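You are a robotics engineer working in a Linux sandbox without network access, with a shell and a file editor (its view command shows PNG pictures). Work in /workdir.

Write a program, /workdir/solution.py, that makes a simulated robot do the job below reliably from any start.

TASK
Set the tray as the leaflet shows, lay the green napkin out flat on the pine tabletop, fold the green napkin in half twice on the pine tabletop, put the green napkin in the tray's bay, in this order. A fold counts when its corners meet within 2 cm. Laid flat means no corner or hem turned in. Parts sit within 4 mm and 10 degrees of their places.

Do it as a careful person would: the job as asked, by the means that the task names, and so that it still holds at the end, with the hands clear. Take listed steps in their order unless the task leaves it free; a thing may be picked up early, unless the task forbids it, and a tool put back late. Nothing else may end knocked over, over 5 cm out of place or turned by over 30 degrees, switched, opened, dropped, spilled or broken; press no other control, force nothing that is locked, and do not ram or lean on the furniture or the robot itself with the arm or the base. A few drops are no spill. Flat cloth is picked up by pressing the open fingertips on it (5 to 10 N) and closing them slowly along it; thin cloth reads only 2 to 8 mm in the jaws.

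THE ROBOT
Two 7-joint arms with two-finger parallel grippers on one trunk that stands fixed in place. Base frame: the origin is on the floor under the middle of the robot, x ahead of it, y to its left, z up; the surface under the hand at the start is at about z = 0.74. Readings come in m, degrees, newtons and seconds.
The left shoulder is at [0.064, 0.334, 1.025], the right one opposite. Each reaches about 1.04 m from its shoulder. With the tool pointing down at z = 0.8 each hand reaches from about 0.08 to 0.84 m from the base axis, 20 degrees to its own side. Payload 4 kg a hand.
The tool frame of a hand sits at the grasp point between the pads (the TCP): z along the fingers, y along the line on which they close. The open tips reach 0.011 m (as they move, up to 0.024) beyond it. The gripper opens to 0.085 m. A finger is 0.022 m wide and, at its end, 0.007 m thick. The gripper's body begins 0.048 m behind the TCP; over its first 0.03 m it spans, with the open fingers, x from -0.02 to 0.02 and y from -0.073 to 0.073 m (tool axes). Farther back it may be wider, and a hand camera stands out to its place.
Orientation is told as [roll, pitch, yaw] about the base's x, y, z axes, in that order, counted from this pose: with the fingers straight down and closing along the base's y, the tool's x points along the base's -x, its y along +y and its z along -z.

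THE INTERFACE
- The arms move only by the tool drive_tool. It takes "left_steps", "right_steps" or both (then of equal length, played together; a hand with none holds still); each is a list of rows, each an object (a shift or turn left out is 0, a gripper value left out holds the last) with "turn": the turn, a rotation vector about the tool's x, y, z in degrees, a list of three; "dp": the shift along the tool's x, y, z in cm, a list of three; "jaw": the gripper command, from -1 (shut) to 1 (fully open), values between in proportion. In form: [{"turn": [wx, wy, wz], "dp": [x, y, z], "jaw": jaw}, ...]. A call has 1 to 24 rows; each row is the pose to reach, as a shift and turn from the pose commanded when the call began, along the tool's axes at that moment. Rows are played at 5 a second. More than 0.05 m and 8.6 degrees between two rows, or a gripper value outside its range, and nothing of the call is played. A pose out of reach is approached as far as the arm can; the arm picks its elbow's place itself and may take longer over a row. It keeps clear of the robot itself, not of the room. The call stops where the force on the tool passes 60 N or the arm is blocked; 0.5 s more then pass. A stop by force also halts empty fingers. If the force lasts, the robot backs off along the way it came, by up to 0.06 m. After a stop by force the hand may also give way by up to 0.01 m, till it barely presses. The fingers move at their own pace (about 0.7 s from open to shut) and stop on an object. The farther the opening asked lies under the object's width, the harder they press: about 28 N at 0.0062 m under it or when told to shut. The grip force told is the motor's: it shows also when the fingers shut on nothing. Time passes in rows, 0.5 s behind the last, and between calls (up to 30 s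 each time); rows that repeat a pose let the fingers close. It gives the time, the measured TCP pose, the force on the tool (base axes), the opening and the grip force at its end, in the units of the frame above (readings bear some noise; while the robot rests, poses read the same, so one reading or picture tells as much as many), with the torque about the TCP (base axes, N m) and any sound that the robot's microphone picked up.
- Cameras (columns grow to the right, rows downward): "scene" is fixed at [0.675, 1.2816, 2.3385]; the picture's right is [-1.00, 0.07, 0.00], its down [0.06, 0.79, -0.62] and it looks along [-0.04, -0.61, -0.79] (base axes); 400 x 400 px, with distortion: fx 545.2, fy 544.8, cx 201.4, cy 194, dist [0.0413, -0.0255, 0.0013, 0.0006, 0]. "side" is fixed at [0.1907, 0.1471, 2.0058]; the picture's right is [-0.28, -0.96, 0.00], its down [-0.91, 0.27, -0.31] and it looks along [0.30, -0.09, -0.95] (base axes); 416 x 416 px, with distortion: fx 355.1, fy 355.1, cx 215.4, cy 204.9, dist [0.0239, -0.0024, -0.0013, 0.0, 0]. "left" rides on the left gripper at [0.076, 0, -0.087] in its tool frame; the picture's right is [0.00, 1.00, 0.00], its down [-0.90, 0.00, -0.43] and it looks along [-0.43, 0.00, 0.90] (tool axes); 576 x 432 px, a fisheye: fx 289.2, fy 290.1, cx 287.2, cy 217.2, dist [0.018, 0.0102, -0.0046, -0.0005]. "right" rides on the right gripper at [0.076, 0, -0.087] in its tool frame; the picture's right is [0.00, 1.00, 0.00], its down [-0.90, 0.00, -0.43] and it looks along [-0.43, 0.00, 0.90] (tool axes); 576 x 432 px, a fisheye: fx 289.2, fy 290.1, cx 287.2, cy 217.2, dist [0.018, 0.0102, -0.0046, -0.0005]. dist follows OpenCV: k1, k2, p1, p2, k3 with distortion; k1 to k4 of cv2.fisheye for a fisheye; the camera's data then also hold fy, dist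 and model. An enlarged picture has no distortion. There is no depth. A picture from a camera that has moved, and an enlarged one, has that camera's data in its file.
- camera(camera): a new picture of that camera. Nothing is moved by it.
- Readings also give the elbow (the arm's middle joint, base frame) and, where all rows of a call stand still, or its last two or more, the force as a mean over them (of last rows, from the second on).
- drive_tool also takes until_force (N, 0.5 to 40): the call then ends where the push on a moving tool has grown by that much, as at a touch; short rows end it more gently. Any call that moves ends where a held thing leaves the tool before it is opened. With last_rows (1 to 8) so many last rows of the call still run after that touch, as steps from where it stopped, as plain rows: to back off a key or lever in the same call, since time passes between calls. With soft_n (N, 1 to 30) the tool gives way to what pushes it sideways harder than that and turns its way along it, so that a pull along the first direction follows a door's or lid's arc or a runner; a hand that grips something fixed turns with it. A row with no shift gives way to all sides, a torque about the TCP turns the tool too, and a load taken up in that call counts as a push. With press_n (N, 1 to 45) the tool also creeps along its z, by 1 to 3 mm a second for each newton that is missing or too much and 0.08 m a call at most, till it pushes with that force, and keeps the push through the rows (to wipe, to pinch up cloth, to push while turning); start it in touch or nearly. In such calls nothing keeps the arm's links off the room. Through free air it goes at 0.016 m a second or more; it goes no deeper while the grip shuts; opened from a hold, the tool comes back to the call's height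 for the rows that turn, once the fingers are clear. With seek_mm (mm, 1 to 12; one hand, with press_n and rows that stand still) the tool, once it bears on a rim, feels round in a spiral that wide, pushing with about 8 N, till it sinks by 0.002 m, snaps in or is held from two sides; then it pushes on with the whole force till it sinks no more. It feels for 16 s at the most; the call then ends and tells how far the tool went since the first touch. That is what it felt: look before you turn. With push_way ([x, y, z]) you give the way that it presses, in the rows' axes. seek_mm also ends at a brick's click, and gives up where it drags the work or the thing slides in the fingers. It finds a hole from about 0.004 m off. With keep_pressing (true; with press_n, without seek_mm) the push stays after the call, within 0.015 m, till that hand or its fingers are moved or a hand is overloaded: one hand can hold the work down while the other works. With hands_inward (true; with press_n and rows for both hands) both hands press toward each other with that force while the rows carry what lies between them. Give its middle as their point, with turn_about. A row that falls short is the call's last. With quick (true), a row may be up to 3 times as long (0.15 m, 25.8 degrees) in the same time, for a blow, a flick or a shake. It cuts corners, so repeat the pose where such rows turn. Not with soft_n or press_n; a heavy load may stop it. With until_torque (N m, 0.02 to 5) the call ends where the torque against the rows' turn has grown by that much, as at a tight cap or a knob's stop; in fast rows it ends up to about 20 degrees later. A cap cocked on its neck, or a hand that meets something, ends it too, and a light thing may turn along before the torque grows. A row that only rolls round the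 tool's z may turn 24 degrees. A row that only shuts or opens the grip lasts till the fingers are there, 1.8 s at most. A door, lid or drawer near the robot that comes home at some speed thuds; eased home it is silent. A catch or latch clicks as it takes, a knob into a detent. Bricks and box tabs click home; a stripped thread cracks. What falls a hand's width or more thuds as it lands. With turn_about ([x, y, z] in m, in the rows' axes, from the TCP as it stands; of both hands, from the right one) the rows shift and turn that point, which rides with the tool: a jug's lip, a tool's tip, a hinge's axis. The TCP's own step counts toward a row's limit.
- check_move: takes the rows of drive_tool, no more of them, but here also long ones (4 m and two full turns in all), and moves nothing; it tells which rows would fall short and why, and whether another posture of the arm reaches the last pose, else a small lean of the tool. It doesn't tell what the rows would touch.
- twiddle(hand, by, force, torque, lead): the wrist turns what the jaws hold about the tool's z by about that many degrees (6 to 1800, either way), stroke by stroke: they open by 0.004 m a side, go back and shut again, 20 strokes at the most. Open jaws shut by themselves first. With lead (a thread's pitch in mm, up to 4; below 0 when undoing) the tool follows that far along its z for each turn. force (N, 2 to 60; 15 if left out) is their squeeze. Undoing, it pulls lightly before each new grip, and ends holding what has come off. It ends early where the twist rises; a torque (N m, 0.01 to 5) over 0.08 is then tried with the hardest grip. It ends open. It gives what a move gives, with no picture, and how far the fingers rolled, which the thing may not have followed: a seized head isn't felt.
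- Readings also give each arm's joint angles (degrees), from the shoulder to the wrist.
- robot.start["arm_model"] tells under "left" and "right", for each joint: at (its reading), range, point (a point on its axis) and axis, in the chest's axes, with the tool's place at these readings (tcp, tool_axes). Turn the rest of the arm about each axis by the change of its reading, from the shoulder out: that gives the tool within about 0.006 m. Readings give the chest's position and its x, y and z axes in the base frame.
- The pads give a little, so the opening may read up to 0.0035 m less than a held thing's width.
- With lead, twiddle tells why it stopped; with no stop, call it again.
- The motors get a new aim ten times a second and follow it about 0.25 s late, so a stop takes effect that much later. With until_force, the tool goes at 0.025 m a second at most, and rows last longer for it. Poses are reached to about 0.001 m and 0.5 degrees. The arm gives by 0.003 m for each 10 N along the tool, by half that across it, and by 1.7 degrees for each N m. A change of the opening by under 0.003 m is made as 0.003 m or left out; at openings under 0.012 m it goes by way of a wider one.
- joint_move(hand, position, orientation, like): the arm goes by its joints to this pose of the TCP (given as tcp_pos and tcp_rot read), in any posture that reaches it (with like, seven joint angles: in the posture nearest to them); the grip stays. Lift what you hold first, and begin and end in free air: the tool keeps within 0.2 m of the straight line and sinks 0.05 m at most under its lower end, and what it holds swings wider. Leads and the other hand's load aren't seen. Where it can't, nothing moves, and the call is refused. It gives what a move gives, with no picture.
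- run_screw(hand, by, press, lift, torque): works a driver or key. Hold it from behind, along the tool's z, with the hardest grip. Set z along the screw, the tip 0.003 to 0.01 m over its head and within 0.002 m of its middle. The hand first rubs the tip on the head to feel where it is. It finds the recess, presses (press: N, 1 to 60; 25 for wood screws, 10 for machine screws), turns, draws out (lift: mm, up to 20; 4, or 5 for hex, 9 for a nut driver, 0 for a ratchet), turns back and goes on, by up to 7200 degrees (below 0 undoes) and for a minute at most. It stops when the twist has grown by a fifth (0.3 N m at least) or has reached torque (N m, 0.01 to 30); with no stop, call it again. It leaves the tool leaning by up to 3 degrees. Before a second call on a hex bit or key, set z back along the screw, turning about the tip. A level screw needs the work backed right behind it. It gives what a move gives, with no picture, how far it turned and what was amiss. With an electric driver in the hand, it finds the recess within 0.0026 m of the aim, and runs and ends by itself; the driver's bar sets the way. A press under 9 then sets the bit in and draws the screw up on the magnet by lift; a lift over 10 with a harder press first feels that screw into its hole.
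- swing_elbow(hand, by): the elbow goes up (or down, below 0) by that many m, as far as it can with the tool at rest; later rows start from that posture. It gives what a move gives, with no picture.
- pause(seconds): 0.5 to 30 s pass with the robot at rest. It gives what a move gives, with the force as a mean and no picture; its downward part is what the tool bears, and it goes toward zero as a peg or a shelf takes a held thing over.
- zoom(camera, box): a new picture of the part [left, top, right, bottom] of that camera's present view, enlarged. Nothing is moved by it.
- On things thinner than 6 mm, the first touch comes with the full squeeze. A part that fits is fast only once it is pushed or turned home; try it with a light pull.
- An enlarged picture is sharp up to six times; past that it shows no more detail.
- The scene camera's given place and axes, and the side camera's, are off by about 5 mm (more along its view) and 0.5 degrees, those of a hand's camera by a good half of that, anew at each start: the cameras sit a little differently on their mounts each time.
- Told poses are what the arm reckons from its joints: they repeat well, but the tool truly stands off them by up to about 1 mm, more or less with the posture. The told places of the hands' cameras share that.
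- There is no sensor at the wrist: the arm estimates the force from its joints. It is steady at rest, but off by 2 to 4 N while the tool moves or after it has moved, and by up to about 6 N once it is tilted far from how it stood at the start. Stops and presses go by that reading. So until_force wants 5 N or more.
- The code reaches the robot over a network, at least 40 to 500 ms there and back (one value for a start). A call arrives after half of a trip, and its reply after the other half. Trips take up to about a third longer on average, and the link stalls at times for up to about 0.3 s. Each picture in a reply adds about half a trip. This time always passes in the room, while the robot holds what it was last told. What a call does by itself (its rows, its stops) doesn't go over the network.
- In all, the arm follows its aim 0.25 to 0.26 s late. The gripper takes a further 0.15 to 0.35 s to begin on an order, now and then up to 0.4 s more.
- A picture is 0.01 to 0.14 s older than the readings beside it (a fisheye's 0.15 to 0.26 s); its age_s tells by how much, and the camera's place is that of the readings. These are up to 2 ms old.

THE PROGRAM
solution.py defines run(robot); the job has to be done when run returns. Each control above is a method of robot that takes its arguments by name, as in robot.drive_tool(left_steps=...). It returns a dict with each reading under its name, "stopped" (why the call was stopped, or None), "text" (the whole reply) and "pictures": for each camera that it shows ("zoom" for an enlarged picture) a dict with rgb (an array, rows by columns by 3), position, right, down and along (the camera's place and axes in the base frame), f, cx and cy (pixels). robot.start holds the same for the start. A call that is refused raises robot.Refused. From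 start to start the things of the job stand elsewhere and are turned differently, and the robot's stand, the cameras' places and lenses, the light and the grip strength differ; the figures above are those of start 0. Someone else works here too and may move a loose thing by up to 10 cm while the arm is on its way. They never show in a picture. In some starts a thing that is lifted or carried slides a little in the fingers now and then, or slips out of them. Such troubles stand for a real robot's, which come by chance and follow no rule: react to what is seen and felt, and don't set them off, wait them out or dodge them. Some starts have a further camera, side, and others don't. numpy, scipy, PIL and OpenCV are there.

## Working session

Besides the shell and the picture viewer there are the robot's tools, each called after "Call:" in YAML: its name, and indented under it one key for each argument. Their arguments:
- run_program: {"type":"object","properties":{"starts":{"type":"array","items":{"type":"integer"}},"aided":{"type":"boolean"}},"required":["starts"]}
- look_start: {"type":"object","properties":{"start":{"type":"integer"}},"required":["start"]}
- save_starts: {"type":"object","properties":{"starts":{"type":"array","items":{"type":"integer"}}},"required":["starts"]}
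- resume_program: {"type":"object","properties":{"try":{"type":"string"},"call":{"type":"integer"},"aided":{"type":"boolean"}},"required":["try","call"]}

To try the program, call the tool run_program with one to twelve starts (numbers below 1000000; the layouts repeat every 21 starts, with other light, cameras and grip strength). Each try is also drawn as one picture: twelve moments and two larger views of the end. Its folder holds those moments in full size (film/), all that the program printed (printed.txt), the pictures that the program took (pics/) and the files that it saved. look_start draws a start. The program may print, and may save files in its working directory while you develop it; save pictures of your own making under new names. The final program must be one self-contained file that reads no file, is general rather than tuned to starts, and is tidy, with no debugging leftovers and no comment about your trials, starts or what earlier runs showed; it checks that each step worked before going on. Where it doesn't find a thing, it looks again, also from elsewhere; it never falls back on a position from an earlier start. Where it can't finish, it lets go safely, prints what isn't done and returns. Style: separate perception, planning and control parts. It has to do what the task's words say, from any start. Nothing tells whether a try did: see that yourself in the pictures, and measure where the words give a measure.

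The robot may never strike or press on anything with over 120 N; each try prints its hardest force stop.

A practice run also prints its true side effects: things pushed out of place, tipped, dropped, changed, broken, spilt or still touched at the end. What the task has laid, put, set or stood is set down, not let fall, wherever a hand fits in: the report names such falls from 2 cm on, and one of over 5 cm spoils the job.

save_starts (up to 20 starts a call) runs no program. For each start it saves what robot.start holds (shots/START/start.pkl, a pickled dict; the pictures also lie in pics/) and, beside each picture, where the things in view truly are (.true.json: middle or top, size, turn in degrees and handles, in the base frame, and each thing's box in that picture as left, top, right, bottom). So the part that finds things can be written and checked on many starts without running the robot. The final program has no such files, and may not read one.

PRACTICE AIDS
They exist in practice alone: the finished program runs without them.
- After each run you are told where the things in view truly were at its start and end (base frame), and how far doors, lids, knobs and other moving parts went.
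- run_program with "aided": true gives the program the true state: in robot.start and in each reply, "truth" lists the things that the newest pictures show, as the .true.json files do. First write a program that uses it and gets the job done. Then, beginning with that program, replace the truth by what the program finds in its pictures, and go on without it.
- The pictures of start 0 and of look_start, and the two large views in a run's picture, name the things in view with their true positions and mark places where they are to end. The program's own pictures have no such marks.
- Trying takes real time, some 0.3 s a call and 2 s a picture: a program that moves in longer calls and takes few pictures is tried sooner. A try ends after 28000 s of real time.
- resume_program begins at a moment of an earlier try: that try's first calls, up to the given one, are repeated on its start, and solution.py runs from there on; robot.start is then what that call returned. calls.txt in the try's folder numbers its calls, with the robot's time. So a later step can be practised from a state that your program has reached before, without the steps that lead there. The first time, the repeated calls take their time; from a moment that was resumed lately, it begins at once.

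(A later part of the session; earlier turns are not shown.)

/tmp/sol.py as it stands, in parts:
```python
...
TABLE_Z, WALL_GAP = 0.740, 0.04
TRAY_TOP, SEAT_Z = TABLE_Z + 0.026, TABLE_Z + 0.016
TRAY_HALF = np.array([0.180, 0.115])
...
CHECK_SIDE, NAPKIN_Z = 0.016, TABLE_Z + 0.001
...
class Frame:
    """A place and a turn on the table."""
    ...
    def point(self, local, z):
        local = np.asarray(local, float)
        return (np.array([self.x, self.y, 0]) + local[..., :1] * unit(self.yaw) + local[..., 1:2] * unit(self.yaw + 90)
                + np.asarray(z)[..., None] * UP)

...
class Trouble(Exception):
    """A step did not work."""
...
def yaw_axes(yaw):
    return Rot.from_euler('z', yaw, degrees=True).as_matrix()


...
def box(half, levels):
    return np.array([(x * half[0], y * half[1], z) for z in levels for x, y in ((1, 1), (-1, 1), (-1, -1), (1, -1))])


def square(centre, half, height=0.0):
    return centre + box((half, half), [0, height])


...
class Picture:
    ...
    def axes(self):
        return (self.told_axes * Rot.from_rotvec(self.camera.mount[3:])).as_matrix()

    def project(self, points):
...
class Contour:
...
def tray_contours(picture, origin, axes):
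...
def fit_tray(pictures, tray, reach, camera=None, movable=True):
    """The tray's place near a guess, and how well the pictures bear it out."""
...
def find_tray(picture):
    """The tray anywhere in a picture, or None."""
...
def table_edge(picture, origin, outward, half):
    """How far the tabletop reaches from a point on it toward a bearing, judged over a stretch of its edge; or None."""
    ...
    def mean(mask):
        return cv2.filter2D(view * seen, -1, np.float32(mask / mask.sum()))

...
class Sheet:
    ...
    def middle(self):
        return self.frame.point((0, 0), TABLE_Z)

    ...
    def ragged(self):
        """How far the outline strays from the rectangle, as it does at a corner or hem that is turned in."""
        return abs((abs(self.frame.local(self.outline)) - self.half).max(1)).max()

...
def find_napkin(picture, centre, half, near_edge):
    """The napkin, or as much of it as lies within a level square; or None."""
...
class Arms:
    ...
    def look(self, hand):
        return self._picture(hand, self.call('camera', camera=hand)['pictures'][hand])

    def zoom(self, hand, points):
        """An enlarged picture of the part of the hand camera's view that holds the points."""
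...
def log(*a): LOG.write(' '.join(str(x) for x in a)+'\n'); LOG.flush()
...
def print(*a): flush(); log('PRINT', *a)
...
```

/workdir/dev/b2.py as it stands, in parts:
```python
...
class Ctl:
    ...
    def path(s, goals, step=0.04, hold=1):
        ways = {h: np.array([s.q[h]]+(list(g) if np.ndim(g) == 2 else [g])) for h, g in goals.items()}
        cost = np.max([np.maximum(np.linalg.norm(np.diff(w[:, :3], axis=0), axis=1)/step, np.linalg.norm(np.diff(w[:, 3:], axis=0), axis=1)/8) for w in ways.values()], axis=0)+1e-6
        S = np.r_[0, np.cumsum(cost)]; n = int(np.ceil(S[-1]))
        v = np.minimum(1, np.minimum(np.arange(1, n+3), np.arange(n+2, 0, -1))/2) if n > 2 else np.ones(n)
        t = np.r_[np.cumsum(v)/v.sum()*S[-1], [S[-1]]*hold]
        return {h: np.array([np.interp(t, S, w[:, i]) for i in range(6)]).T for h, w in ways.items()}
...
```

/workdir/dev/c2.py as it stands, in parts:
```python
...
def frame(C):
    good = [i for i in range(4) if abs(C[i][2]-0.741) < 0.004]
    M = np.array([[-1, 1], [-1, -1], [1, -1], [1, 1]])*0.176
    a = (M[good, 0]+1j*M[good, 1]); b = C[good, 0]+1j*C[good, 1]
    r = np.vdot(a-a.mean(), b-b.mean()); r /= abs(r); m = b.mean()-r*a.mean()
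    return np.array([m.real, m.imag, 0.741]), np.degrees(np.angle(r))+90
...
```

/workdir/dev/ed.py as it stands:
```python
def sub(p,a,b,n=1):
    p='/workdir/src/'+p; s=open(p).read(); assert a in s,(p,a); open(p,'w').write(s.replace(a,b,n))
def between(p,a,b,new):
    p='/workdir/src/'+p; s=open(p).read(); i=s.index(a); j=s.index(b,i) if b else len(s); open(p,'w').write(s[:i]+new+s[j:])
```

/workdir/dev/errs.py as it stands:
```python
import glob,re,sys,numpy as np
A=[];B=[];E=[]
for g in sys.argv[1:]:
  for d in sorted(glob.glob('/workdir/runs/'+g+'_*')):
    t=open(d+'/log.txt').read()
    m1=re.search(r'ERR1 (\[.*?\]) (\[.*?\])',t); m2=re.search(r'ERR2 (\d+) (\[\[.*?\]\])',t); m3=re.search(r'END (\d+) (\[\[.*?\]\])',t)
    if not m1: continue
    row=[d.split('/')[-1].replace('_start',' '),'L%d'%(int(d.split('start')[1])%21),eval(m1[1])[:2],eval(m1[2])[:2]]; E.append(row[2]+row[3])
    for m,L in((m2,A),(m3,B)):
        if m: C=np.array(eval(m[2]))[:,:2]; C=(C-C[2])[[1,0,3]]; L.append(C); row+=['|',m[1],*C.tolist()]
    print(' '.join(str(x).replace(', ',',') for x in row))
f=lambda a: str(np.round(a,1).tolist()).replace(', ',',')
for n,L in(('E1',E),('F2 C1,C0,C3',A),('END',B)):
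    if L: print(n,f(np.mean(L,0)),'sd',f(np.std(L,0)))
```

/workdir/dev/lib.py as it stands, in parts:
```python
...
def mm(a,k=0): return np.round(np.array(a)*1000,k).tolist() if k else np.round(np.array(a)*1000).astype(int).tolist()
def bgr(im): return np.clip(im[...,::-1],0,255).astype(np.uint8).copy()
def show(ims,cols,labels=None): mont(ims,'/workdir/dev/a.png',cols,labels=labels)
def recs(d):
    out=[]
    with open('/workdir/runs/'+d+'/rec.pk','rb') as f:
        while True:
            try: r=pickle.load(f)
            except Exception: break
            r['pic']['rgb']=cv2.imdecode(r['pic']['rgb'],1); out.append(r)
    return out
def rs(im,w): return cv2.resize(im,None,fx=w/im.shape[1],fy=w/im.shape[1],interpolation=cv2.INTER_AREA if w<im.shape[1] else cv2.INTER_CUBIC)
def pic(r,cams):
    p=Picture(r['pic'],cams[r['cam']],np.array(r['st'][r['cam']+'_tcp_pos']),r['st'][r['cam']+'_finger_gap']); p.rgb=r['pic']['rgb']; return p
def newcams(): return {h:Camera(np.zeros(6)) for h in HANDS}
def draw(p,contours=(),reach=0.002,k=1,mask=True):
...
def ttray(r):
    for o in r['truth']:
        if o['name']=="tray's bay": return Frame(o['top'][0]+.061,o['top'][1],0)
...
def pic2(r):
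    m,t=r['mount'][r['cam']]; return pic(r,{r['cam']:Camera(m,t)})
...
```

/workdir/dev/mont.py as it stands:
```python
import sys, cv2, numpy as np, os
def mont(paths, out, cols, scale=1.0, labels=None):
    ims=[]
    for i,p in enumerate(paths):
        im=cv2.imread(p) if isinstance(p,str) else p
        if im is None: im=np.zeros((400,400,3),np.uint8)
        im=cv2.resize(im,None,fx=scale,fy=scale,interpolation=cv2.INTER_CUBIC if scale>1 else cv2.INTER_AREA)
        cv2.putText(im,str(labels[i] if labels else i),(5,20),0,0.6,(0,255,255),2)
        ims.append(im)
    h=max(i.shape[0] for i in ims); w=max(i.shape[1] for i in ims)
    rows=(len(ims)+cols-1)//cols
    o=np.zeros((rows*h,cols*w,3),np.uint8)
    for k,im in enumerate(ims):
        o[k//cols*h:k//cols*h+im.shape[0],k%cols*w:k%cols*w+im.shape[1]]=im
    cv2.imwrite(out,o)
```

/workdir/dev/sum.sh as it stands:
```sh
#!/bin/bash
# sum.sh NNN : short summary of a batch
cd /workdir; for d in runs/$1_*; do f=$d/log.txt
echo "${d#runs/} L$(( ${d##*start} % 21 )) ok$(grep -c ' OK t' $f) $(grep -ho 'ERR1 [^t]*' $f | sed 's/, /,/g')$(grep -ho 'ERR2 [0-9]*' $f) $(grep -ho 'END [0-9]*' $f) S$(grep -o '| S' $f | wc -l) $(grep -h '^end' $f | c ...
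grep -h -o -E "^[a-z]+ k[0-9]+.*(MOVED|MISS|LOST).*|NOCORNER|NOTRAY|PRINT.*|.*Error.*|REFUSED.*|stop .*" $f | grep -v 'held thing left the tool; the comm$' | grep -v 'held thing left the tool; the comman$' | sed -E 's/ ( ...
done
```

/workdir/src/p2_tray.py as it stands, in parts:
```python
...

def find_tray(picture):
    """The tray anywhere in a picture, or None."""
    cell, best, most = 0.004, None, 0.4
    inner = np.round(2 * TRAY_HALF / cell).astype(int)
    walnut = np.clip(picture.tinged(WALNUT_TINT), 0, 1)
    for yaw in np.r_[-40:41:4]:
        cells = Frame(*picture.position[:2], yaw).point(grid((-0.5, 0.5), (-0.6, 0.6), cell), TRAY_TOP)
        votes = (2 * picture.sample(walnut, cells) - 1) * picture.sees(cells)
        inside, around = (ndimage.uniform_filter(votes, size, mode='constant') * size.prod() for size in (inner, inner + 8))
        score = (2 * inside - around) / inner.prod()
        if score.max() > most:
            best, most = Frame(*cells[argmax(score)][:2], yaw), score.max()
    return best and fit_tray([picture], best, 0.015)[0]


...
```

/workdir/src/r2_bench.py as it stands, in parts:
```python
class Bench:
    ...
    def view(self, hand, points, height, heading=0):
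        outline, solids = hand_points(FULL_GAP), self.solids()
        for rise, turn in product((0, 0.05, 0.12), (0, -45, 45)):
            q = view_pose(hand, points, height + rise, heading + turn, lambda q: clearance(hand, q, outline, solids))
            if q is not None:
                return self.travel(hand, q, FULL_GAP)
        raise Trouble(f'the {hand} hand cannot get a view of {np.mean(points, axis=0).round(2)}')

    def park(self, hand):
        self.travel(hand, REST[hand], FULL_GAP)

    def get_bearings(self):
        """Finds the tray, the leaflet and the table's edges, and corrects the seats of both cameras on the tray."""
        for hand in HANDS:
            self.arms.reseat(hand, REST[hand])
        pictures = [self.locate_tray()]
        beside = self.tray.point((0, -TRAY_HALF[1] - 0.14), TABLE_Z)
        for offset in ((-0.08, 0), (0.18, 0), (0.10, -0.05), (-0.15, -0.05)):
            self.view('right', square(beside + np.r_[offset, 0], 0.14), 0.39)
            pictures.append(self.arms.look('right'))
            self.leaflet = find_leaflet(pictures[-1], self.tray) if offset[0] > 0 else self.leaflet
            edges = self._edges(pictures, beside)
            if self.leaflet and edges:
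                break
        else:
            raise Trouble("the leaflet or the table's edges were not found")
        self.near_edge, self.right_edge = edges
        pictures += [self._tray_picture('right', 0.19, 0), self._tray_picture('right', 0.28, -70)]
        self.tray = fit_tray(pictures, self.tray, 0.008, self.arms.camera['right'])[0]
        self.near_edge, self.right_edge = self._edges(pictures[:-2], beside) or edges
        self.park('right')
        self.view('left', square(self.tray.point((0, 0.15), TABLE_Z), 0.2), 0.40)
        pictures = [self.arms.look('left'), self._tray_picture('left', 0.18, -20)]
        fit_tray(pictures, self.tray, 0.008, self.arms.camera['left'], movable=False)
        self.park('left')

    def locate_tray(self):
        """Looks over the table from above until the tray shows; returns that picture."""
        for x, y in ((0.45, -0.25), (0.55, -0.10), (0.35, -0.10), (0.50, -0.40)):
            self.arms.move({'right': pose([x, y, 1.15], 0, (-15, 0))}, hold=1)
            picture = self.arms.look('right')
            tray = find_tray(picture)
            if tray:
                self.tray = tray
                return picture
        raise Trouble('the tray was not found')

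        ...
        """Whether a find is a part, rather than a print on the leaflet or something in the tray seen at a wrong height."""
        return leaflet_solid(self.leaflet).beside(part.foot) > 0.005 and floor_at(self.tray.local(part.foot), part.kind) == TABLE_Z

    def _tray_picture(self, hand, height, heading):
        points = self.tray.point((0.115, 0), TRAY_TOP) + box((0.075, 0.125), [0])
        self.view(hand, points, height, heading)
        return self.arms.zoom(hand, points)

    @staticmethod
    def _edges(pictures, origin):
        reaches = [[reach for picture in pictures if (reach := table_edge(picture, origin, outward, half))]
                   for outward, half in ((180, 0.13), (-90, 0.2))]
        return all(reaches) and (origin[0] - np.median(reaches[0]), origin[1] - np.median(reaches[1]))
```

```bash
cd /workdir; dev/sum.sh 035 260; python dev/errs.py 035; grep -ho 'FL dy [^J]*' runs/035_*/log.txt | tr '\n' ';'
```

```text
035_start231 L0 ok9 ERR1 [-4,0,0] [13,-4,-2] ERR2 13 END 14 S12 742.9
     stop 142  stopped in row 8 (right hand): the held thing left the tool; the comma
     oranpum k35 g..0/-8 pre 0.95 [0,1] gap 0.0367  h24/37/50 LOST at [0,-172,25] gap 0.0 [([24,-170,19],82)] T [-0.3,0.6] -0.1 seen 0.36 [-1,1] -7 set [56,143,21,165,'tilt',79] FAIL t311 n149
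035_start232 L1 ok9 ERR1 [2,-1,0] [11,-6,-2] ERR2 16 END 16 S12 615.2
035_start233 L2 ok9   S5 480.9
     votican k22 g..-20/0 MOVED [-38,70,0] FAIL t170 n87
     stop 165 pre saltsha stopped in row 10 (right hand): the arm was blocked (upper arm on some [-17.  14. -12.  90.   3.  76.   4.] [-24.  33. -32. 102.   4.  34.  47.] [0.154,0.364,1.4342] [0.2648,-0.4289,1.379] [0.4596,0.3799,1.0504] [0.5665,-0.269,0.8905]
     PRINT The left hand could not be taken clear: the left hand fell short of its goal: out of reach.
     PRINT Stopped because the left hand fell short of its goal: out of reach. Not done: the first fold,the second fold,putting the napkin in the bay.
035_start234 L3 ok9   S1 561.5
     PRINT Stopped because the napkin does not show in the shape that it should have. Not done: laying the napkin flat,the first fold,the second fold,putting the napkin in the bay.
035_start237 L6 ok7   S0 722.0
     votican k18 g..-10/0 MOVED [55,32,0] FAIL t155 n70
     oranpum k40 g..0/-7 pre 0.95 [0,0] gap 0.0367  h24/38/50 LOST at [58,-67,49] gap 0.0 [([-18,-23,29],65)] T [-0.2,0.1] -0.2 seen 0.39 [-1,1] -67 set [95,2,15,-112,'tilt',66] FAIL t348 n167
     stop 196  stopped in row 4 (right hand): the held thing left the tool; the comma
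     saltsha k50 g..-20/0 pre 1.0 [-2,0] gap 0.0313  h23/41/73 LOST at [17,-90,50] gap 0.0 [([68,-167,16],90)] T [0.1,0.2] 0.1 seen 0.31 [0,1] 0 set [-2,266,20,'tilt',90] FAIL t418 n203
     PRINT Stopped because no salt shaker was found standing on the table. Not done: setting the tray,laying the napkin flat,the first fold,the second fold,putting the napkin in the bay.
035_start238 L7 ok9 ERR1 [1,10,-1] [3,-4,-1] ERR2 5 END 9 S13 716.2
035_start240 L9 ok9 ERR1 [-4,-1,-1] [4,-6,-2] ERR2 11 END 14 S9 598.7
035_start241 L10 ok9 ERR1 [1,-3,0] [-2,-11,-2] ERR2 13 END 17 S9 663.2
     coppcup k14 g..-10/0 MOVED [57,60,0] FAIL t111 n49
035_start242 L11 ok9 ERR1 [-2,3,0] [3,-4,-2] ERR2 9 END 15 S12 637.7
     votican k22 g..0/0 MOVED [16,-51,0] FAIL t160 n84
035_start243 L12 ok9 ERR1 [1,-1,0] [-1,-7,-2] ERR2 16 END 16 S11 676.6
     oranpum k44 g..0/16 MOVED [-49,-16,0,6] FAIL t298 n163
035_start245 L14 ok9 ERR1 [-5,1,0] [9,-6,-1] ERR2 10 END 14 S10 710.1
035_start251 L20 ok0   S0 175.4
     coppcup k11 g..-10/0 pre 0.89 [-1,0] gap 0.0575 MISS stopped in row 10 (right hand): the force on the tool change FAIL t90 n43
     coppcup k13 g..-10/0 pre 0.91 [-1,0] gap 0.0575 MISS stopped in row 9 (right hand): the force on the tool changed FAIL t104 n52
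     coppcup k15 g..-10/0 pre 0.89 [-1,0] gap 0.0581 MISS stopped in row 10 (right hand): the force on the tool change FAIL t118 n61
     coppcup k17 g..-10/0 pre 0.91 [-1,0] gap 0.0575 MISS stopped in row 9 (right hand): the force on the tool changed FAIL t132 n70
     coppcup k19 g..-10/0 pre 0.91 [-1,0] gap 0.0575 MISS stopped in row 10 (right hand): the force on the tool change FAIL t145 n79
     coppcup k21 g..-10/0 pre 0.91 [-1,0] gap 0.0575 MISS stopped in row 9 (right hand): the force on the tool changed FAIL t159 n88
     coppcup k23 g..-10/0 pre 0.9 [-1,0] gap 0.0575 MISS stopped in row 9 (right hand): the force on the tool changed FAIL t173 n97
     PRINT Stopped because the copper cup could not be set. Not done: setting the tray,laying the napkin flat,the first fold,the second fold,putting the napkin in the bay.
035 231 L0 [-4,0] [13,-4] | 13 [-8,-10] [-1,1] [-4,-7] | 14 [14,-3] [1,0] [4,-6]
035 232 L1 [2,-1] [11,-6] | 16 [-7,-11] [1,3] [-7,0] | 16 [13,-1] [1,0] [-1,-9]
035 238 L7 [1,10] [3,-4] | 5 [-5,-2] [0,-1] [-2,1] | 9 [4,-4] [5,1] [0,-7]
035 240 L9 [-4,-1] [4,-6] | 11 [-7,-3] [-4,6] [-10,-3] | 14 [8,-2] [2,2] [9,-10]
035 241 L10 [1,-3] [-2,-11] | 13 [-11,2] [-3,5] [-12,1] | 17 [3,-13] [3,-5] [3,-17]
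035 242 L11 [-2,3] [3,-4] | 9 [-4,-4] [-7,4] [-7,-3] | 15 [4,-4] [1,-8] [4,-14]
035 243 L12 [1,-1] [-1,-7] | 16 [-9,3] [5,-5] [0,-10] | 16 [2,-8] [9,7] [9,-3]
035 245 L14 [-5,1] [9,-6] | 10 [-7,-7] [-2,2] [-6,-6] | 14 [12,-4] [4,-2] [12,-6]
E1 [-1.2,1.0,5.0,-6.0] sd [2.6,3.8,5.1,2.2]
F2 C1,C0,C3 [[-7.2,-4.0],[-1.4,1.9],[-6.0,-3.4]] sd [[2.0,4.8],[3.4,3.3],[3.7,3.8]]
END [[7.5,-4.9],[3.2,-0.6],[5.0,-9.0]] sd [[4.6,3.6],[2.6,4.2],[4.3,4.3]]
FL dy -7.2 sk -10.6 dw -11.6 ;FL dy -7.9 sk -4.1 dw -11.8 ;FL dy -10.3 sk -9.2 dw -9.1 ;FL dy 1.2 sk -9.6 dw 15.5 ;FL dy -9.4 sk -8.7 dw -10.9 ;FL dy -4.8 sk -8.1 dw -11.6 ;FL dy -3.8 sk -6.1 dw -6.5 ;FL dy -10.3 sk -2.1 dw -5.5 ;FL dy -5.9 sk -13.0 dw -12.8 ;
```

```bash
cd /workdir; head -4 runs/035_start251/log.txt | cut -c1-400; sed -n 38,46p runs/035_start251/calls.txt | cut -c1-330; echo; tail -5 runs/035_start233/log.txt | cut -c1-700;  tail -6 runs/035_start233/calls.txt | cut -c1-330; echo; tail -4 runs/035_start234/log.txt | cut -c1-600
```

```text
start 251 tray [551, -129] 0.1 leaf [183, -77] edges [-226, -431] [3, -9, -7, -8, 5, 7] [5, -5, 0, -6, -2, -2]
E45 E103 E50 coppcup k7 search2 coppc9,coppc8,salts8,whitp8,thanc10,oranp6,pepps10,votic10,votic8 look 1.0 [7, -9, 0] g0/-10/0 pre 0.89 [-1, 0] gap 0.0575 MISS stopped in row 10 (right hand): the force on the tool change FAIL t76 n34
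coppcup k11 look 1.0 [6, -9, 0] g0/-10/0 pre 0.89 [-1, 0] gap 0.0575 MISS stopped in row 10 (right hand): the force on the tool change FAIL t90 n43
coppcup k13 look 1.0 [6, -9, 0] g0/-10/0 pre 0.91 [-1, 0] gap 0.0575 MISS stopped in row 9 (right hand): the force on the tool changed FAIL t104 n52
38 82.0 s drive_tool
39 82.2 s zoom
40 84.0 s drive_tool
41 86.7 s drive_tool
42 88.4 s drive_tool
43 90.3 s drive_tool
44 91.8 s drive_tool
45 92.0 s zoom
46 94.6 s drive_tool

first_fold k55 | S [170, 395] -1.8 [348, 346] rag 13 ov [9, 14] | S [170, 396] -2.0 [350, 348] rag 14 ov [12, 14] cnr -11 [0,4] cnr -12 [-2,3] hem [1.6, 2.0]  cnr 240 [-1,-1] cnr 259 [6,2] FL dy -10.3 sk -9.2 dw -9.1 J -9 -30 51 TROUBLE the left hand fell short of its goal: out of reach TROUBLE the left hand fell short of its goal: out of reach
PRINT The left hand could not be taken clear: the left hand fell short of its goal: out of reach.

PRINT Stopped because the left hand fell short of its goal: out of reach. Not done: the first fold, the second fold, putting the napkin in the bay.
end t 480.9 cpu 42 elbow y -0.4391
251 467.3 s drive_tool
252 470.1 s drive_tool
253 475.6 s drive_tool
254 476.5 s drive_tool
255 478.9 s drive_tool
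256 480.9 s drive_tool

peppsha k62 E52 look 0.96 [-2, -1, 0] E78 E95 g50/-10/0 pre 1.0 [0, -2] gap 0.0312  h24/31/50 T [0.2, -1.2] -0.1 aim [-0.0, -0.3] -0.0 1.0 [-2, -3, 0] z0.2 E46 T [-0.3, 1.2] -0.1 seen 0.9 [1, 1] 0 set [-3, -1, 0] OK t513 n245
lay_flat k66 | S [273, 268] 8.8 [374, 349] rag 29 ov [-61, -111] TROUBLE the napkin does not show in the shape that it should have
PRINT Stopped because the napkin does not show in the shape that it should have. Not done: laying the napkin flat, the first fold, the second fold, putting the napkin in the bay.
end t 561.5 cpu 58 elbow y -0.4232
```

```bash
cd /workdir/dev; python - <<'E'
from lib import *
ims=[];lab=[]
R=recs('035_start251')
for k in (11,12,13,14): ims.append(rs(bgr(R[k]['pic']['rgb']),330)); lab.append('251 %d %s'%(k,R[k]['tag']))
R=recs('035_start234')
for k,r in enumerate(R):
    if r['tag']=='survey': ims.append(rs(bgr(r['pic']['rgb']),330)); lab.append('234 %d'%k)
R=recs('035_start233')
for k,r in list(enumerate(R))[-4:]: ims.append(rs(bgr(r['pic']['rgb']),330)); lab.append('233 %d %s'%(k,r['tag']))
show(ims,4,lab)
E
```

```text
(no output)
```

View /workdir/dev/a.png

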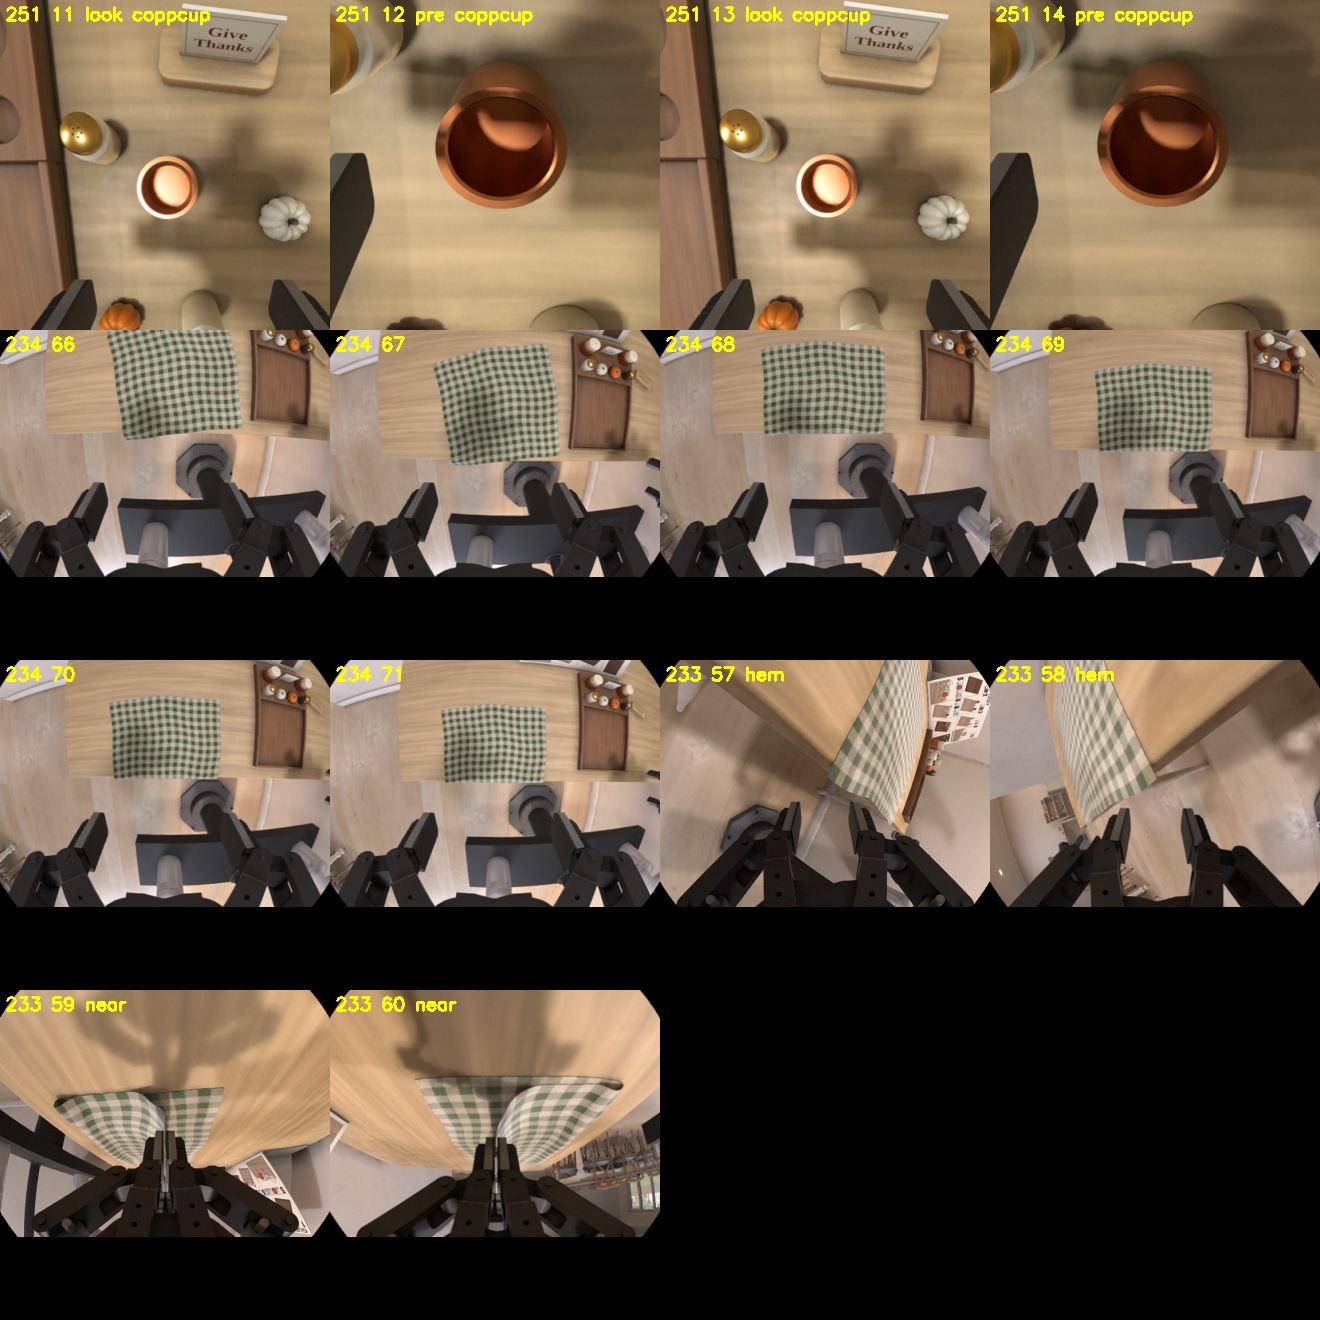

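```bash
cd /workdir/dev; cat > t30.py <<'E'
from lib import *
d=sys.argv[1]; R=recs(d); C=newcams(); cal=[r for r in R if r['tag']=='cal' and r['cam']=='right']
ps=[pic(r,C) for r in cal]; t=find_tray(ps[0]); print(t,[ (r['st']['right_tcp_pos'],r['st']['right_tcp_rot']) for r in cal])
t2,s=fit_tray(ps,t,.008,C['right']); print(t2,s,mm(C['right'].mount,1))
ims=[rs(draw(p,tray_contours(p,t2.point((0,0),TABLE_Z),yaw_axes(t2.yaw))),440) for p in ps]
for p in ps: print(fit_tray([p],t2,.002,None,False)[1])
show(ims,3)
E
python t30.py 035_start251
```

```text
Frame(x=0.5514509014564886, y=-0.12362900617970646, yaw=0.19849932422328562) [([0.4499, -0.2501, 1.1508], [0.1, 14.6, -179.7]), ([0.4125, -0.3801, 1.0309], [0.9, 10.4, -179.9]), ([0.6729, -0.3804, 1.0295], [0.9, 9.7, -179.9]), ([0.6063, -0.1176, 0.8584], [-3.4, 9.4, 179.4]), ([0.6709, -0.085, 0.9373], [-10.9, 24.1, 107.5])]
Frame(x=0.5513674829699168, y=-0.12863712777617864, yaw=0.08753401155676244) 0.5338276181649676 [5.4, -4.7, 0.4, -6.2, -1.6, -1.8]
0.6306818181818182
0.4884726224783862
0.5033898305084745
0.7596153846153846
0.25181159420289856
```

View /workdir/dev/a.png

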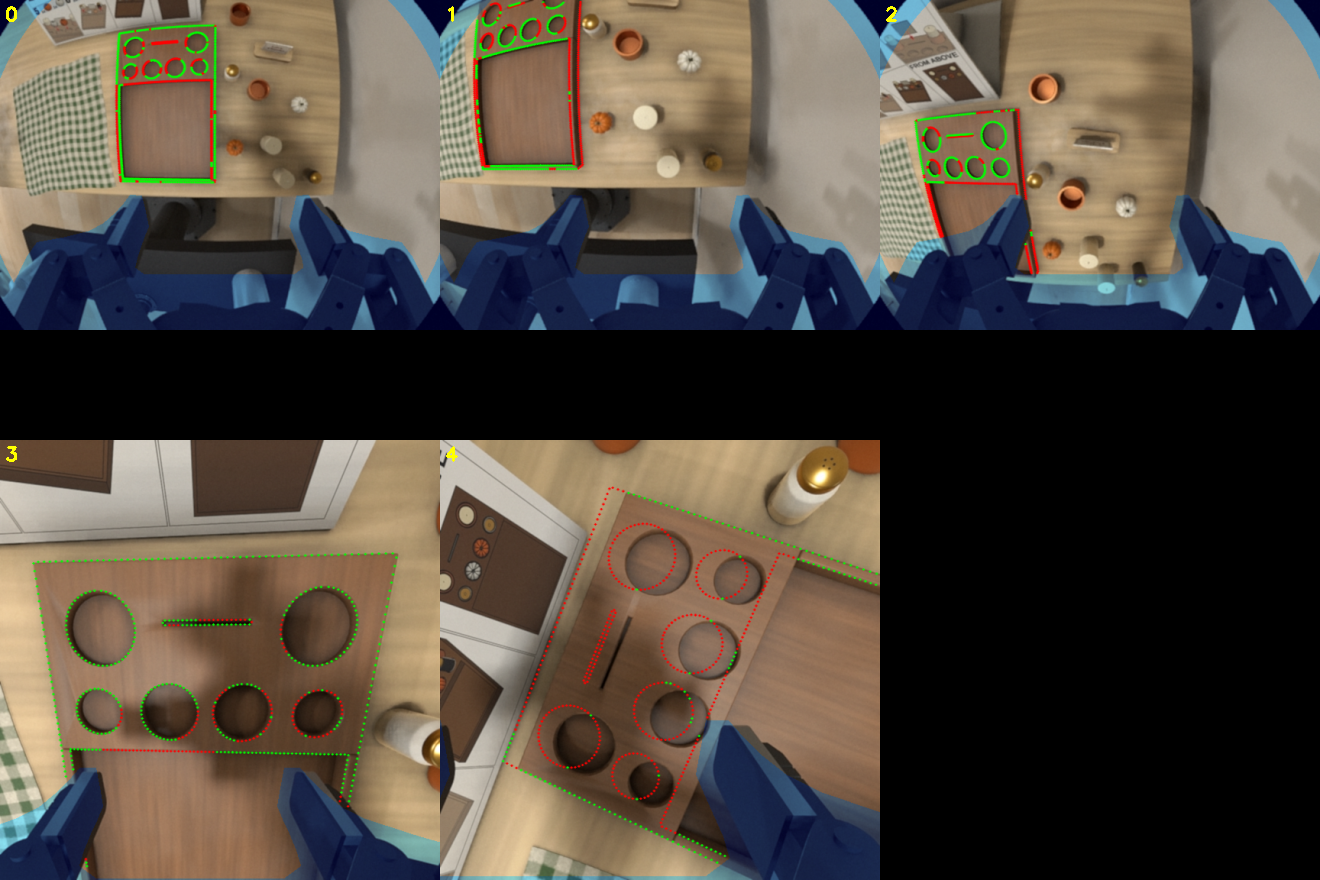

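```bash
cd /workdir/dev; python - <<'E'
from ed import *
sub('p2_tray.py','''def find_tray(picture):''','''def calibrate(pictures, tray, movable=True):
    """Corrects the seat of the camera that took the pictures, so that all of them show the tray in one place.
    Returns that place, and how well the worst picture bears it out."""
    camera, wells = pictures[0].camera, (0.115, 0)
    seen = [fit_tray([picture], tray, 0.02)[0].point(wells, 0) - tray.point(wells, 0) for picture in pictures]
    slopes = np.vstack([np.c_[np.eye(2) * movable, -picture.axes[:2]] for picture in pictures] + [np.diag([0.01, 0.01, 0.3, 0.3, 0.3])])
    shift = np.linalg.lstsq(slopes, np.r_[np.array(seen)[:, :2].ravel(), np.zeros(5)], rcond=None)[0]
    camera.mount[:3] += shift[2:]
    tray = fit_tray(pictures, replace(tray, x=tray.x + shift[0], y=tray.y + shift[1]), 0.008, camera, movable)[0]
    return tray, min(fit_tray([picture], tray, 0.002, movable=False)[1] for picture in pictures)


def find_tray(picture):''')
E
cat > t31.py <<'E'
from lib import *
for d in sum([sorted(glob.glob('/workdir/runs/'+g)) for g in sys.argv[1].split(',')],[]):
    d=os.path.basename(d); R=[r for r in recs(d) if r['tag']=='cal']; C=newcams(); T=ttray(R[0]); row=[]
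    ps=[pic(r,C) for r in R if r['cam']=='right']; t=find_tray(ps[0]); row+=[mm([t.x-T.x,t.y-T.y])]
    t,s=calibrate(ps,t); row+=[mm([t.x-T.x,t.y-T.y],1),round(t.yaw,1),round(s,2),mm(C['right'].mount)]
    ps=[pic(r,C) for r in R if r['cam']=='left']; t,s=calibrate(ps,t,False); row+=[round(s,2),mm(C['left'].mount)]
    print(d[1:3],d[9:],' '.join(str(x).replace(' ','') for x in row), open('/workdir/runs/'+d+'/log.txt').readline().split('] [',1)[1].strip().replace(' ',''))
E
python t31.py '035_*,034_*'
```

```text
35 231 [-2,4] [-1.3,1.3] 0.2 0.48 [0,1,0,3,4,-3] 0.59 [-6,-1,2,-3,3,-1] -6,-1,2,-3,3,-1][0,1,0,3,4,-3]
35 232 [1,2] [-1.8,1.1] 0.2 0.54 [1,3,-1,2,1,-4] 0.62 [-1,4,-1,-6,7,-5] -1,4,-1,-6,7,-5][1,3,-1,2,1,-4]
35 233 [0,1] [-0.4,1.9] 0.1 0.57 [-2,-3,2,-1,1,-3] 0.72 [-3,0,-5,-5,2,1] -3,0,-5,-5,2,1][-2,-3,2,-1,1,-3]
35 234 [-1,1] [-1.2,1.0] -0.0 0.59 [-1,2,-1,1,1,2] 0.7 [-1,1,3,-2,4,-2] -1,1,3,-2,4,-2][-1,2,-1,1,1,2]
35 237 [2,3] [-0.2,0.5] 0.1 0.62 [1,-3,3,-3,2,-6] 0.55 [-3,-4,3,-1,6,-2] -3,-4,3,-1,6,-2][1,-3,3,-3,2,-6]
35 238 [0,3] [-0.0,1.3] 0.0 0.57 [2,-1,-6,-6,1,2] 0.52 [-3,1,-10,0,3,1] -3,1,-10,0,3,1][2,-1,-6,-6,1,2]
35 240 [3,5] [-0.5,0.6] 0.1 0.58 [2,0,4,-2,2,-1] 0.59 [0,4,-1,-5,1,0] 0,4,-1,-5,1,0][2,0,4,-2,2,-1]
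35 241 [3,0] [-0.6,0.9] 0.0 0.51 [-2,1,-4,-5,2,-4] 0.59 [0,3,-7,1,1,-2] 0,3,-7,1,1,-2][-2,1,-4,-5,2,-4]
35 242 [3,-1] [-0.1,0.0] -0.0 0.54 [-1,1,-1,-5,2,-4] 0.46 [1,0,-3,-3,1,-4] 1,0,-3,-3,1,-4][-1,1,-1,-5,2,-4]
35 243 [4,2] [-0.3,0.7] 0.1 0.53 [0,2,0,-4,2,-5] 0.6 [-1,-2,-6,-2,3,-2] -1,-2,-6,-2,3,-2][0,2,0,-4,2,-5]
35 245 [4,1] [-1.1,1.6] 0.1 0.53 [-2,4,-4,-4,7,-7] 0.56 [-3,1,-4,-5,3,-1] -3,1,-4,-5,3,-1][-2,4,-4,-4,8,-7]
35 251 [6,-4] [-0.3,1.2] 0.1 0.55 [-3,2,2,-6,-4,-2] 0.59 [-4,-1,-7,-7,4,1] 3,-9,-7,-8,5,7][5,-5,0,-6,-2,-2]
34 213 [0,-2] [-1.2,0.2] 0.0 0.57 [2,2,-6,-5,-6,-4] 0.61 [-1,1,-1,-5,0,-1] -1,1,-1,-5,0,-1][2,2,-6,-5,-6,-4]
34 214 [1,6] [0.7,1.6] -0.4 0.24 [0,-3,4,-3,3,5] 0.61 [-2,0,-3,2,2,1] -2,0,-3,2,2,1][0,-3,4,-3,3,5]
34 215 [2,0] [-0.5,0.1] 0.1 0.58 [0,3,-5,-3,0,-2] 0.6 [-3,1,-4,-4,4,1] -3,1,-4,-4,4,1][0,3,-5,-3,0,-2]
34 217 [3,3] [-1.0,1.3] 0.0 0.58 [1,1,-2,-4,3,-7] 0.72 [2,1,-1,-4,4,-4] 2,1,-1,-4,4,-4][1,1,-2,-4,3,-7]
34 218 [1,2] [0.2,1.2] -0.0 0.56 [-1,-1,0,-3,5,0] 0.65 [-1,-4,-6,-6,-1,4] -1,-4,-6,-6,-1,4][-1,-1,0,-3,5,0]
34 223 [0,0] [-0.3,0.9] 0.0 0.61 [1,1,-4,-3,-3,0] 0.69 [-1,1,-2,-4,5,1] -1,1,-2,-4,5,1][1,1,-4,-3,-3,0]
34 225 [0,2] [-1.8,1.3] 0.1 0.51 [1,3,-2,0,-2,2] 0.61 [0,4,1,-6,6,-4] 0,4,1,-6,6,-4][1,3,-2,0,-2,2]
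34 226 [0,0] [-1.0,1.5] -0.0 0.49 [-1,2,-4,0,0,-1] 0.56 [-2,1,-7,-3,2,3] -2,1,-7,-3,2,3][-1,2,-4,0,0,-1]
34 227 [3,1] [-0.4,1.6] 0.1 0.55 [-1,2,-4,-2,2,-1] 0.7 [-3,0,-9,-1,8,3] -3,0,-9,-1,8,3][-1,2,-4,-2,2,-1]
34 228 [8,2] [-0.8,1.0] 0.1 0.6 [0,0,6,-9,0,-1] 0.73 [0,1,0,-3,2,-6] 0,1,0,-3,2,-6][0,0,6,-9,0,-1]
34 229 [-1,4] [-2.0,0.6] 0.2 0.51 [2,0,-2,-3,3,-1] 0.72 [-1,0,-3,-3,3,-2] -1,0,-3,-3,3,-2][2,0,-2,-3,3,-1]
34 230 [-5,1] [0.1,0.1] 0.0 0.51 [1,-1,-5,4,2,-3] 0.62 [0,-3,-5,0,4,4] 0,-3,-5,0,4,4][1,-1,-5,4,2,-3]
```

```bash
cd /workdir/dev; sed -i "s/t2,s=fit_tray(ps,t,.008,C\['right'\])/t2,s=calibrate(ps,t)/" t30.py; python t30.py 034_start214
```

```text
Frame(x=0.546232899443565, y=-0.11368610326883091, yaw=-0.19357820877190407) [([0.4499, -0.2495, 1.1501], [0.0, 15.0, 179.9]), ([0.4054, -0.3704, 1.0316], [0.7, 10.0, -179.7]), ([0.666, -0.3711, 1.0302], [0.8, 10.0, 179.7]), ([0.5996, -0.1078, 0.8587], [-3.4, 9.3, 179.9]), ([0.6652, -0.0762, 0.9368], [-10.7, 23.7, 107.8])]
Frame(x=0.5456944974370482, y=-0.11844014134011466, yaw=-0.4245024182369514) 0.24027072758037224 [0.4, -3.3, 3.6, -3.5, 3.3, 5.1]
0.7736063708759955
0.5882352941176471
0.24027072758037224
0.7980952380952381
0.7810760667903525
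```

View /workdir/dev/a.png

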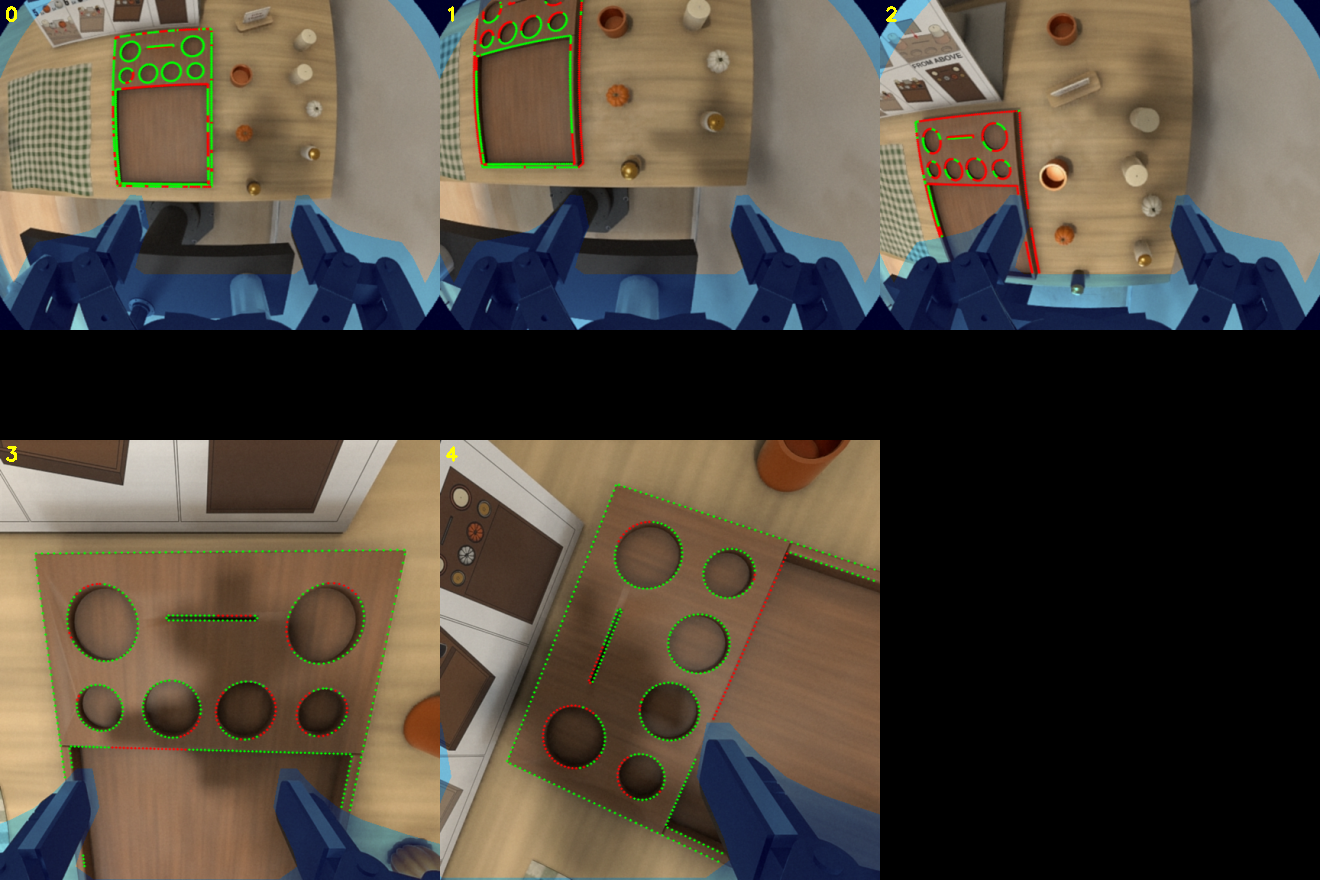

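```bash
cd /workdir/dev; python - <<'E'
from ed import *
sub('p2_tray.py',"Returns that place, and how well the worst picture bears it out.","Returns that place, and how well the last picture bears it out.")
sub('p2_tray.py',"min(fit_tray([picture], tray, 0.002, movable=False)[1] for picture in pictures)","fit_tray(pictures[-1:], tray, 0.002, movable=False)[1]")
between('r2_bench.py',"        pictures += [self._tray_picture('right', 0.19, 0)","    def locate_tray",'''        self.correct_camera('right', pictures, [(0.19, 0), (0.28, -70)])
        self.near_edge, self.right_edge = self._edges(pictures, beside) or edges
        self.view('left', square(self.tray.point((0, 0.15), TABLE_Z), 0.2), 0.40)
        self.correct_camera('left', [self.arms.look('left')], [(0.18, -20)])

    def correct_camera(self, hand, pictures, views):
        """Adds close pictures of the tray, from some heights and headings, to those at hand and calibrates on them all."""
        points = self.tray.point((0.115, 0), TRAY_TOP) + box((0.075, 0.125), [0])
        for rise in (0, 0.03, 0.06):
            close = []
            for height, heading in views:
                self.view(hand, points, height + rise, heading)
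                close.append(self.arms.zoom(hand, points))
            tray, support = calibrate(pictures + close, self.tray, movable=hand == 'right')
            if support > 0.4:
                self.tray = tray
                return self.park(hand)
        raise Trouble(f"the {hand} camera's pictures of the tray do not agree")

''')
between('r2_bench.py',"    def _tray_picture","    @staticmethod","")
E
cat > t21.py <<'E'
from lib import *
ims=[];lab=[]
for a in sys.argv[1:]:
    d,ks=a.split(':'); R=recs(d); e=int(open('/workdir/runs/'+d+'/log.txt').readline().split('[')[1].split(',')[0])/1000-.225
    for k in map(int,ks.split(',')):
        r=R[k]; p=pic2(r); im=bgr(p.rgb); C=[np.array(o['own_corners']) for o in r['truth'] if 'own_corners' in o][0]
        c=np.r_[C.mean(0)[:2],NAPKIN_Z]; s=find_napkin(p,c,.355,e)
        if s:
            print(d,k,mm(s.middle[:2]),s.frame.yaw,mm(2*s.half),mm(s.ragged()),mm(C))
            for u in p.project(np.c_[s.outline,np.full(len(s.outline),NAPKIN_Z)])[::3]: cv2.circle(im,tuple(np.round(u).astype(int).tolist()),0,(0,0,255))
            cv2.polylines(im,[np.int32(p.project(s.frame.point(box(s.half,[0])[:,:2],NAPKIN_Z)))],True,(255,255,0))
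        for u in p.project(C): cv2.circle(im,tuple(np.round(u).astype(int).tolist()),3,(255,0,0))
        ims.append(im[:300,90:490] if r['tag']=='survey' else rs(im,400)); lab.append(f'{d[9:]} {k}')
show(ims,3,lab)
E
python t21.py 035_start234:66,67,68
```

```text
035_start234 66 [565, 264] 7.5 [296, 351] 39 [[392, 416, 713], [443, 69, 741], [789, 126, 741], [726, 473, 741]]
035_start234 67 [592, 269] 7.75 [351, 351] 13 [[392, 416, 713], [443, 69, 741], [789, 126, 741], [726, 473, 741]]
035_start234 68 [545, 347] 0.75 [256, 351] 9 [[408, 524, 641], [417, 174, 649], [675, 174, 741], [667, 528, 741]]
```

View /workdir/dev/a.png

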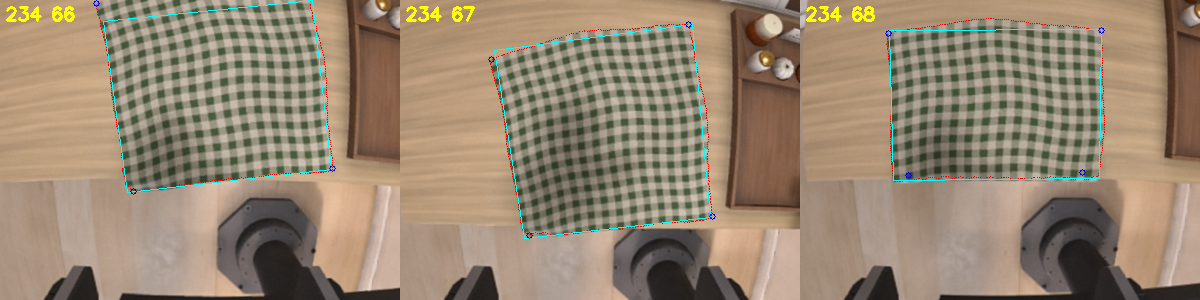

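```bash
cd /workdir; for d in runs/03[345]_*; do head -1 $d/log.txt | grep -o 'start [0-9]*\|edges [^]]*' | tr '\n' ' '; done; cd dev; cat > t32.py <<'E'
from lib import *
d=sys.argv[1]; R=[r for r in recs(d) if r['tag']=='cal' and r['cam']=='right']; C=newcams(); ps=[pic(r,C) for r in R]; t,s=calibrate(ps,find_tray(ps[0]))
b=t.point((0,-TRAY_HALF[1]-.14),TABLE_Z); ims=[]
for p in ps[:-2]:
    print([table_edge(p,b,o,h) for o,h in((180,.13),(-90,.2))]); im=bgr(p.rgb)
    cv2.polylines(im,[np.int32(p.project(Frame(*b[:2],180).point(np.array([[x,y] for y in(-.13,.13) for x in np.linspace(0,.55,9)[::int(np.sign(y))]]),TABLE_Z)))],True,(255,255,0)); ims.append(rs(im,440))
show(ims,3)
E
python t32.py 035_start234
```

```text
start 214 edges [-225, -430 start 215 edges [-225, -430 start 216 edges [-225, -430 start 222 edges [-225, -429 start 223 edges [-225, -431 start 224 edges [-225, -429 start 225 edges [-225, -431 start 226 edges [-226, -430 start 227 edges [-225, -430 start 228 edges [-225, -432 start 229 edges [-227, -431 start 230 edges [-226, -430 start 213 edges [-226, -430 start 214 edges [-227, -428 start 215 edges [-225, -430 start 217 edges [-226, -431 start 218 edges [-225, -429 start 223 edges [-225, -431 start 225 edges [-225, -431 start 226 edges [-227, -430 start 227 edges [-226, -430 start 228 edges [-225, -431 start 229 edges [-227, -431 start 230 edges [-226, -430 start 231 edges [-225, -430 start 232 edges [-224, -430 start 233 edges [-225, -430 start 234 edges [-339, -431 start 237 edges [-225, -430 start 238 edges [-226, -431 start 240 edges [-225, -430 start 241 edges [-227, -430 start 242 edges [-225, -429 start 243 edges [-224, -430 start 245 edges [-224, -428 start 251 edges [-226, -431 [0.451, 0.17500000000000002]
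[0.226, 0.177]
[None, None]
```

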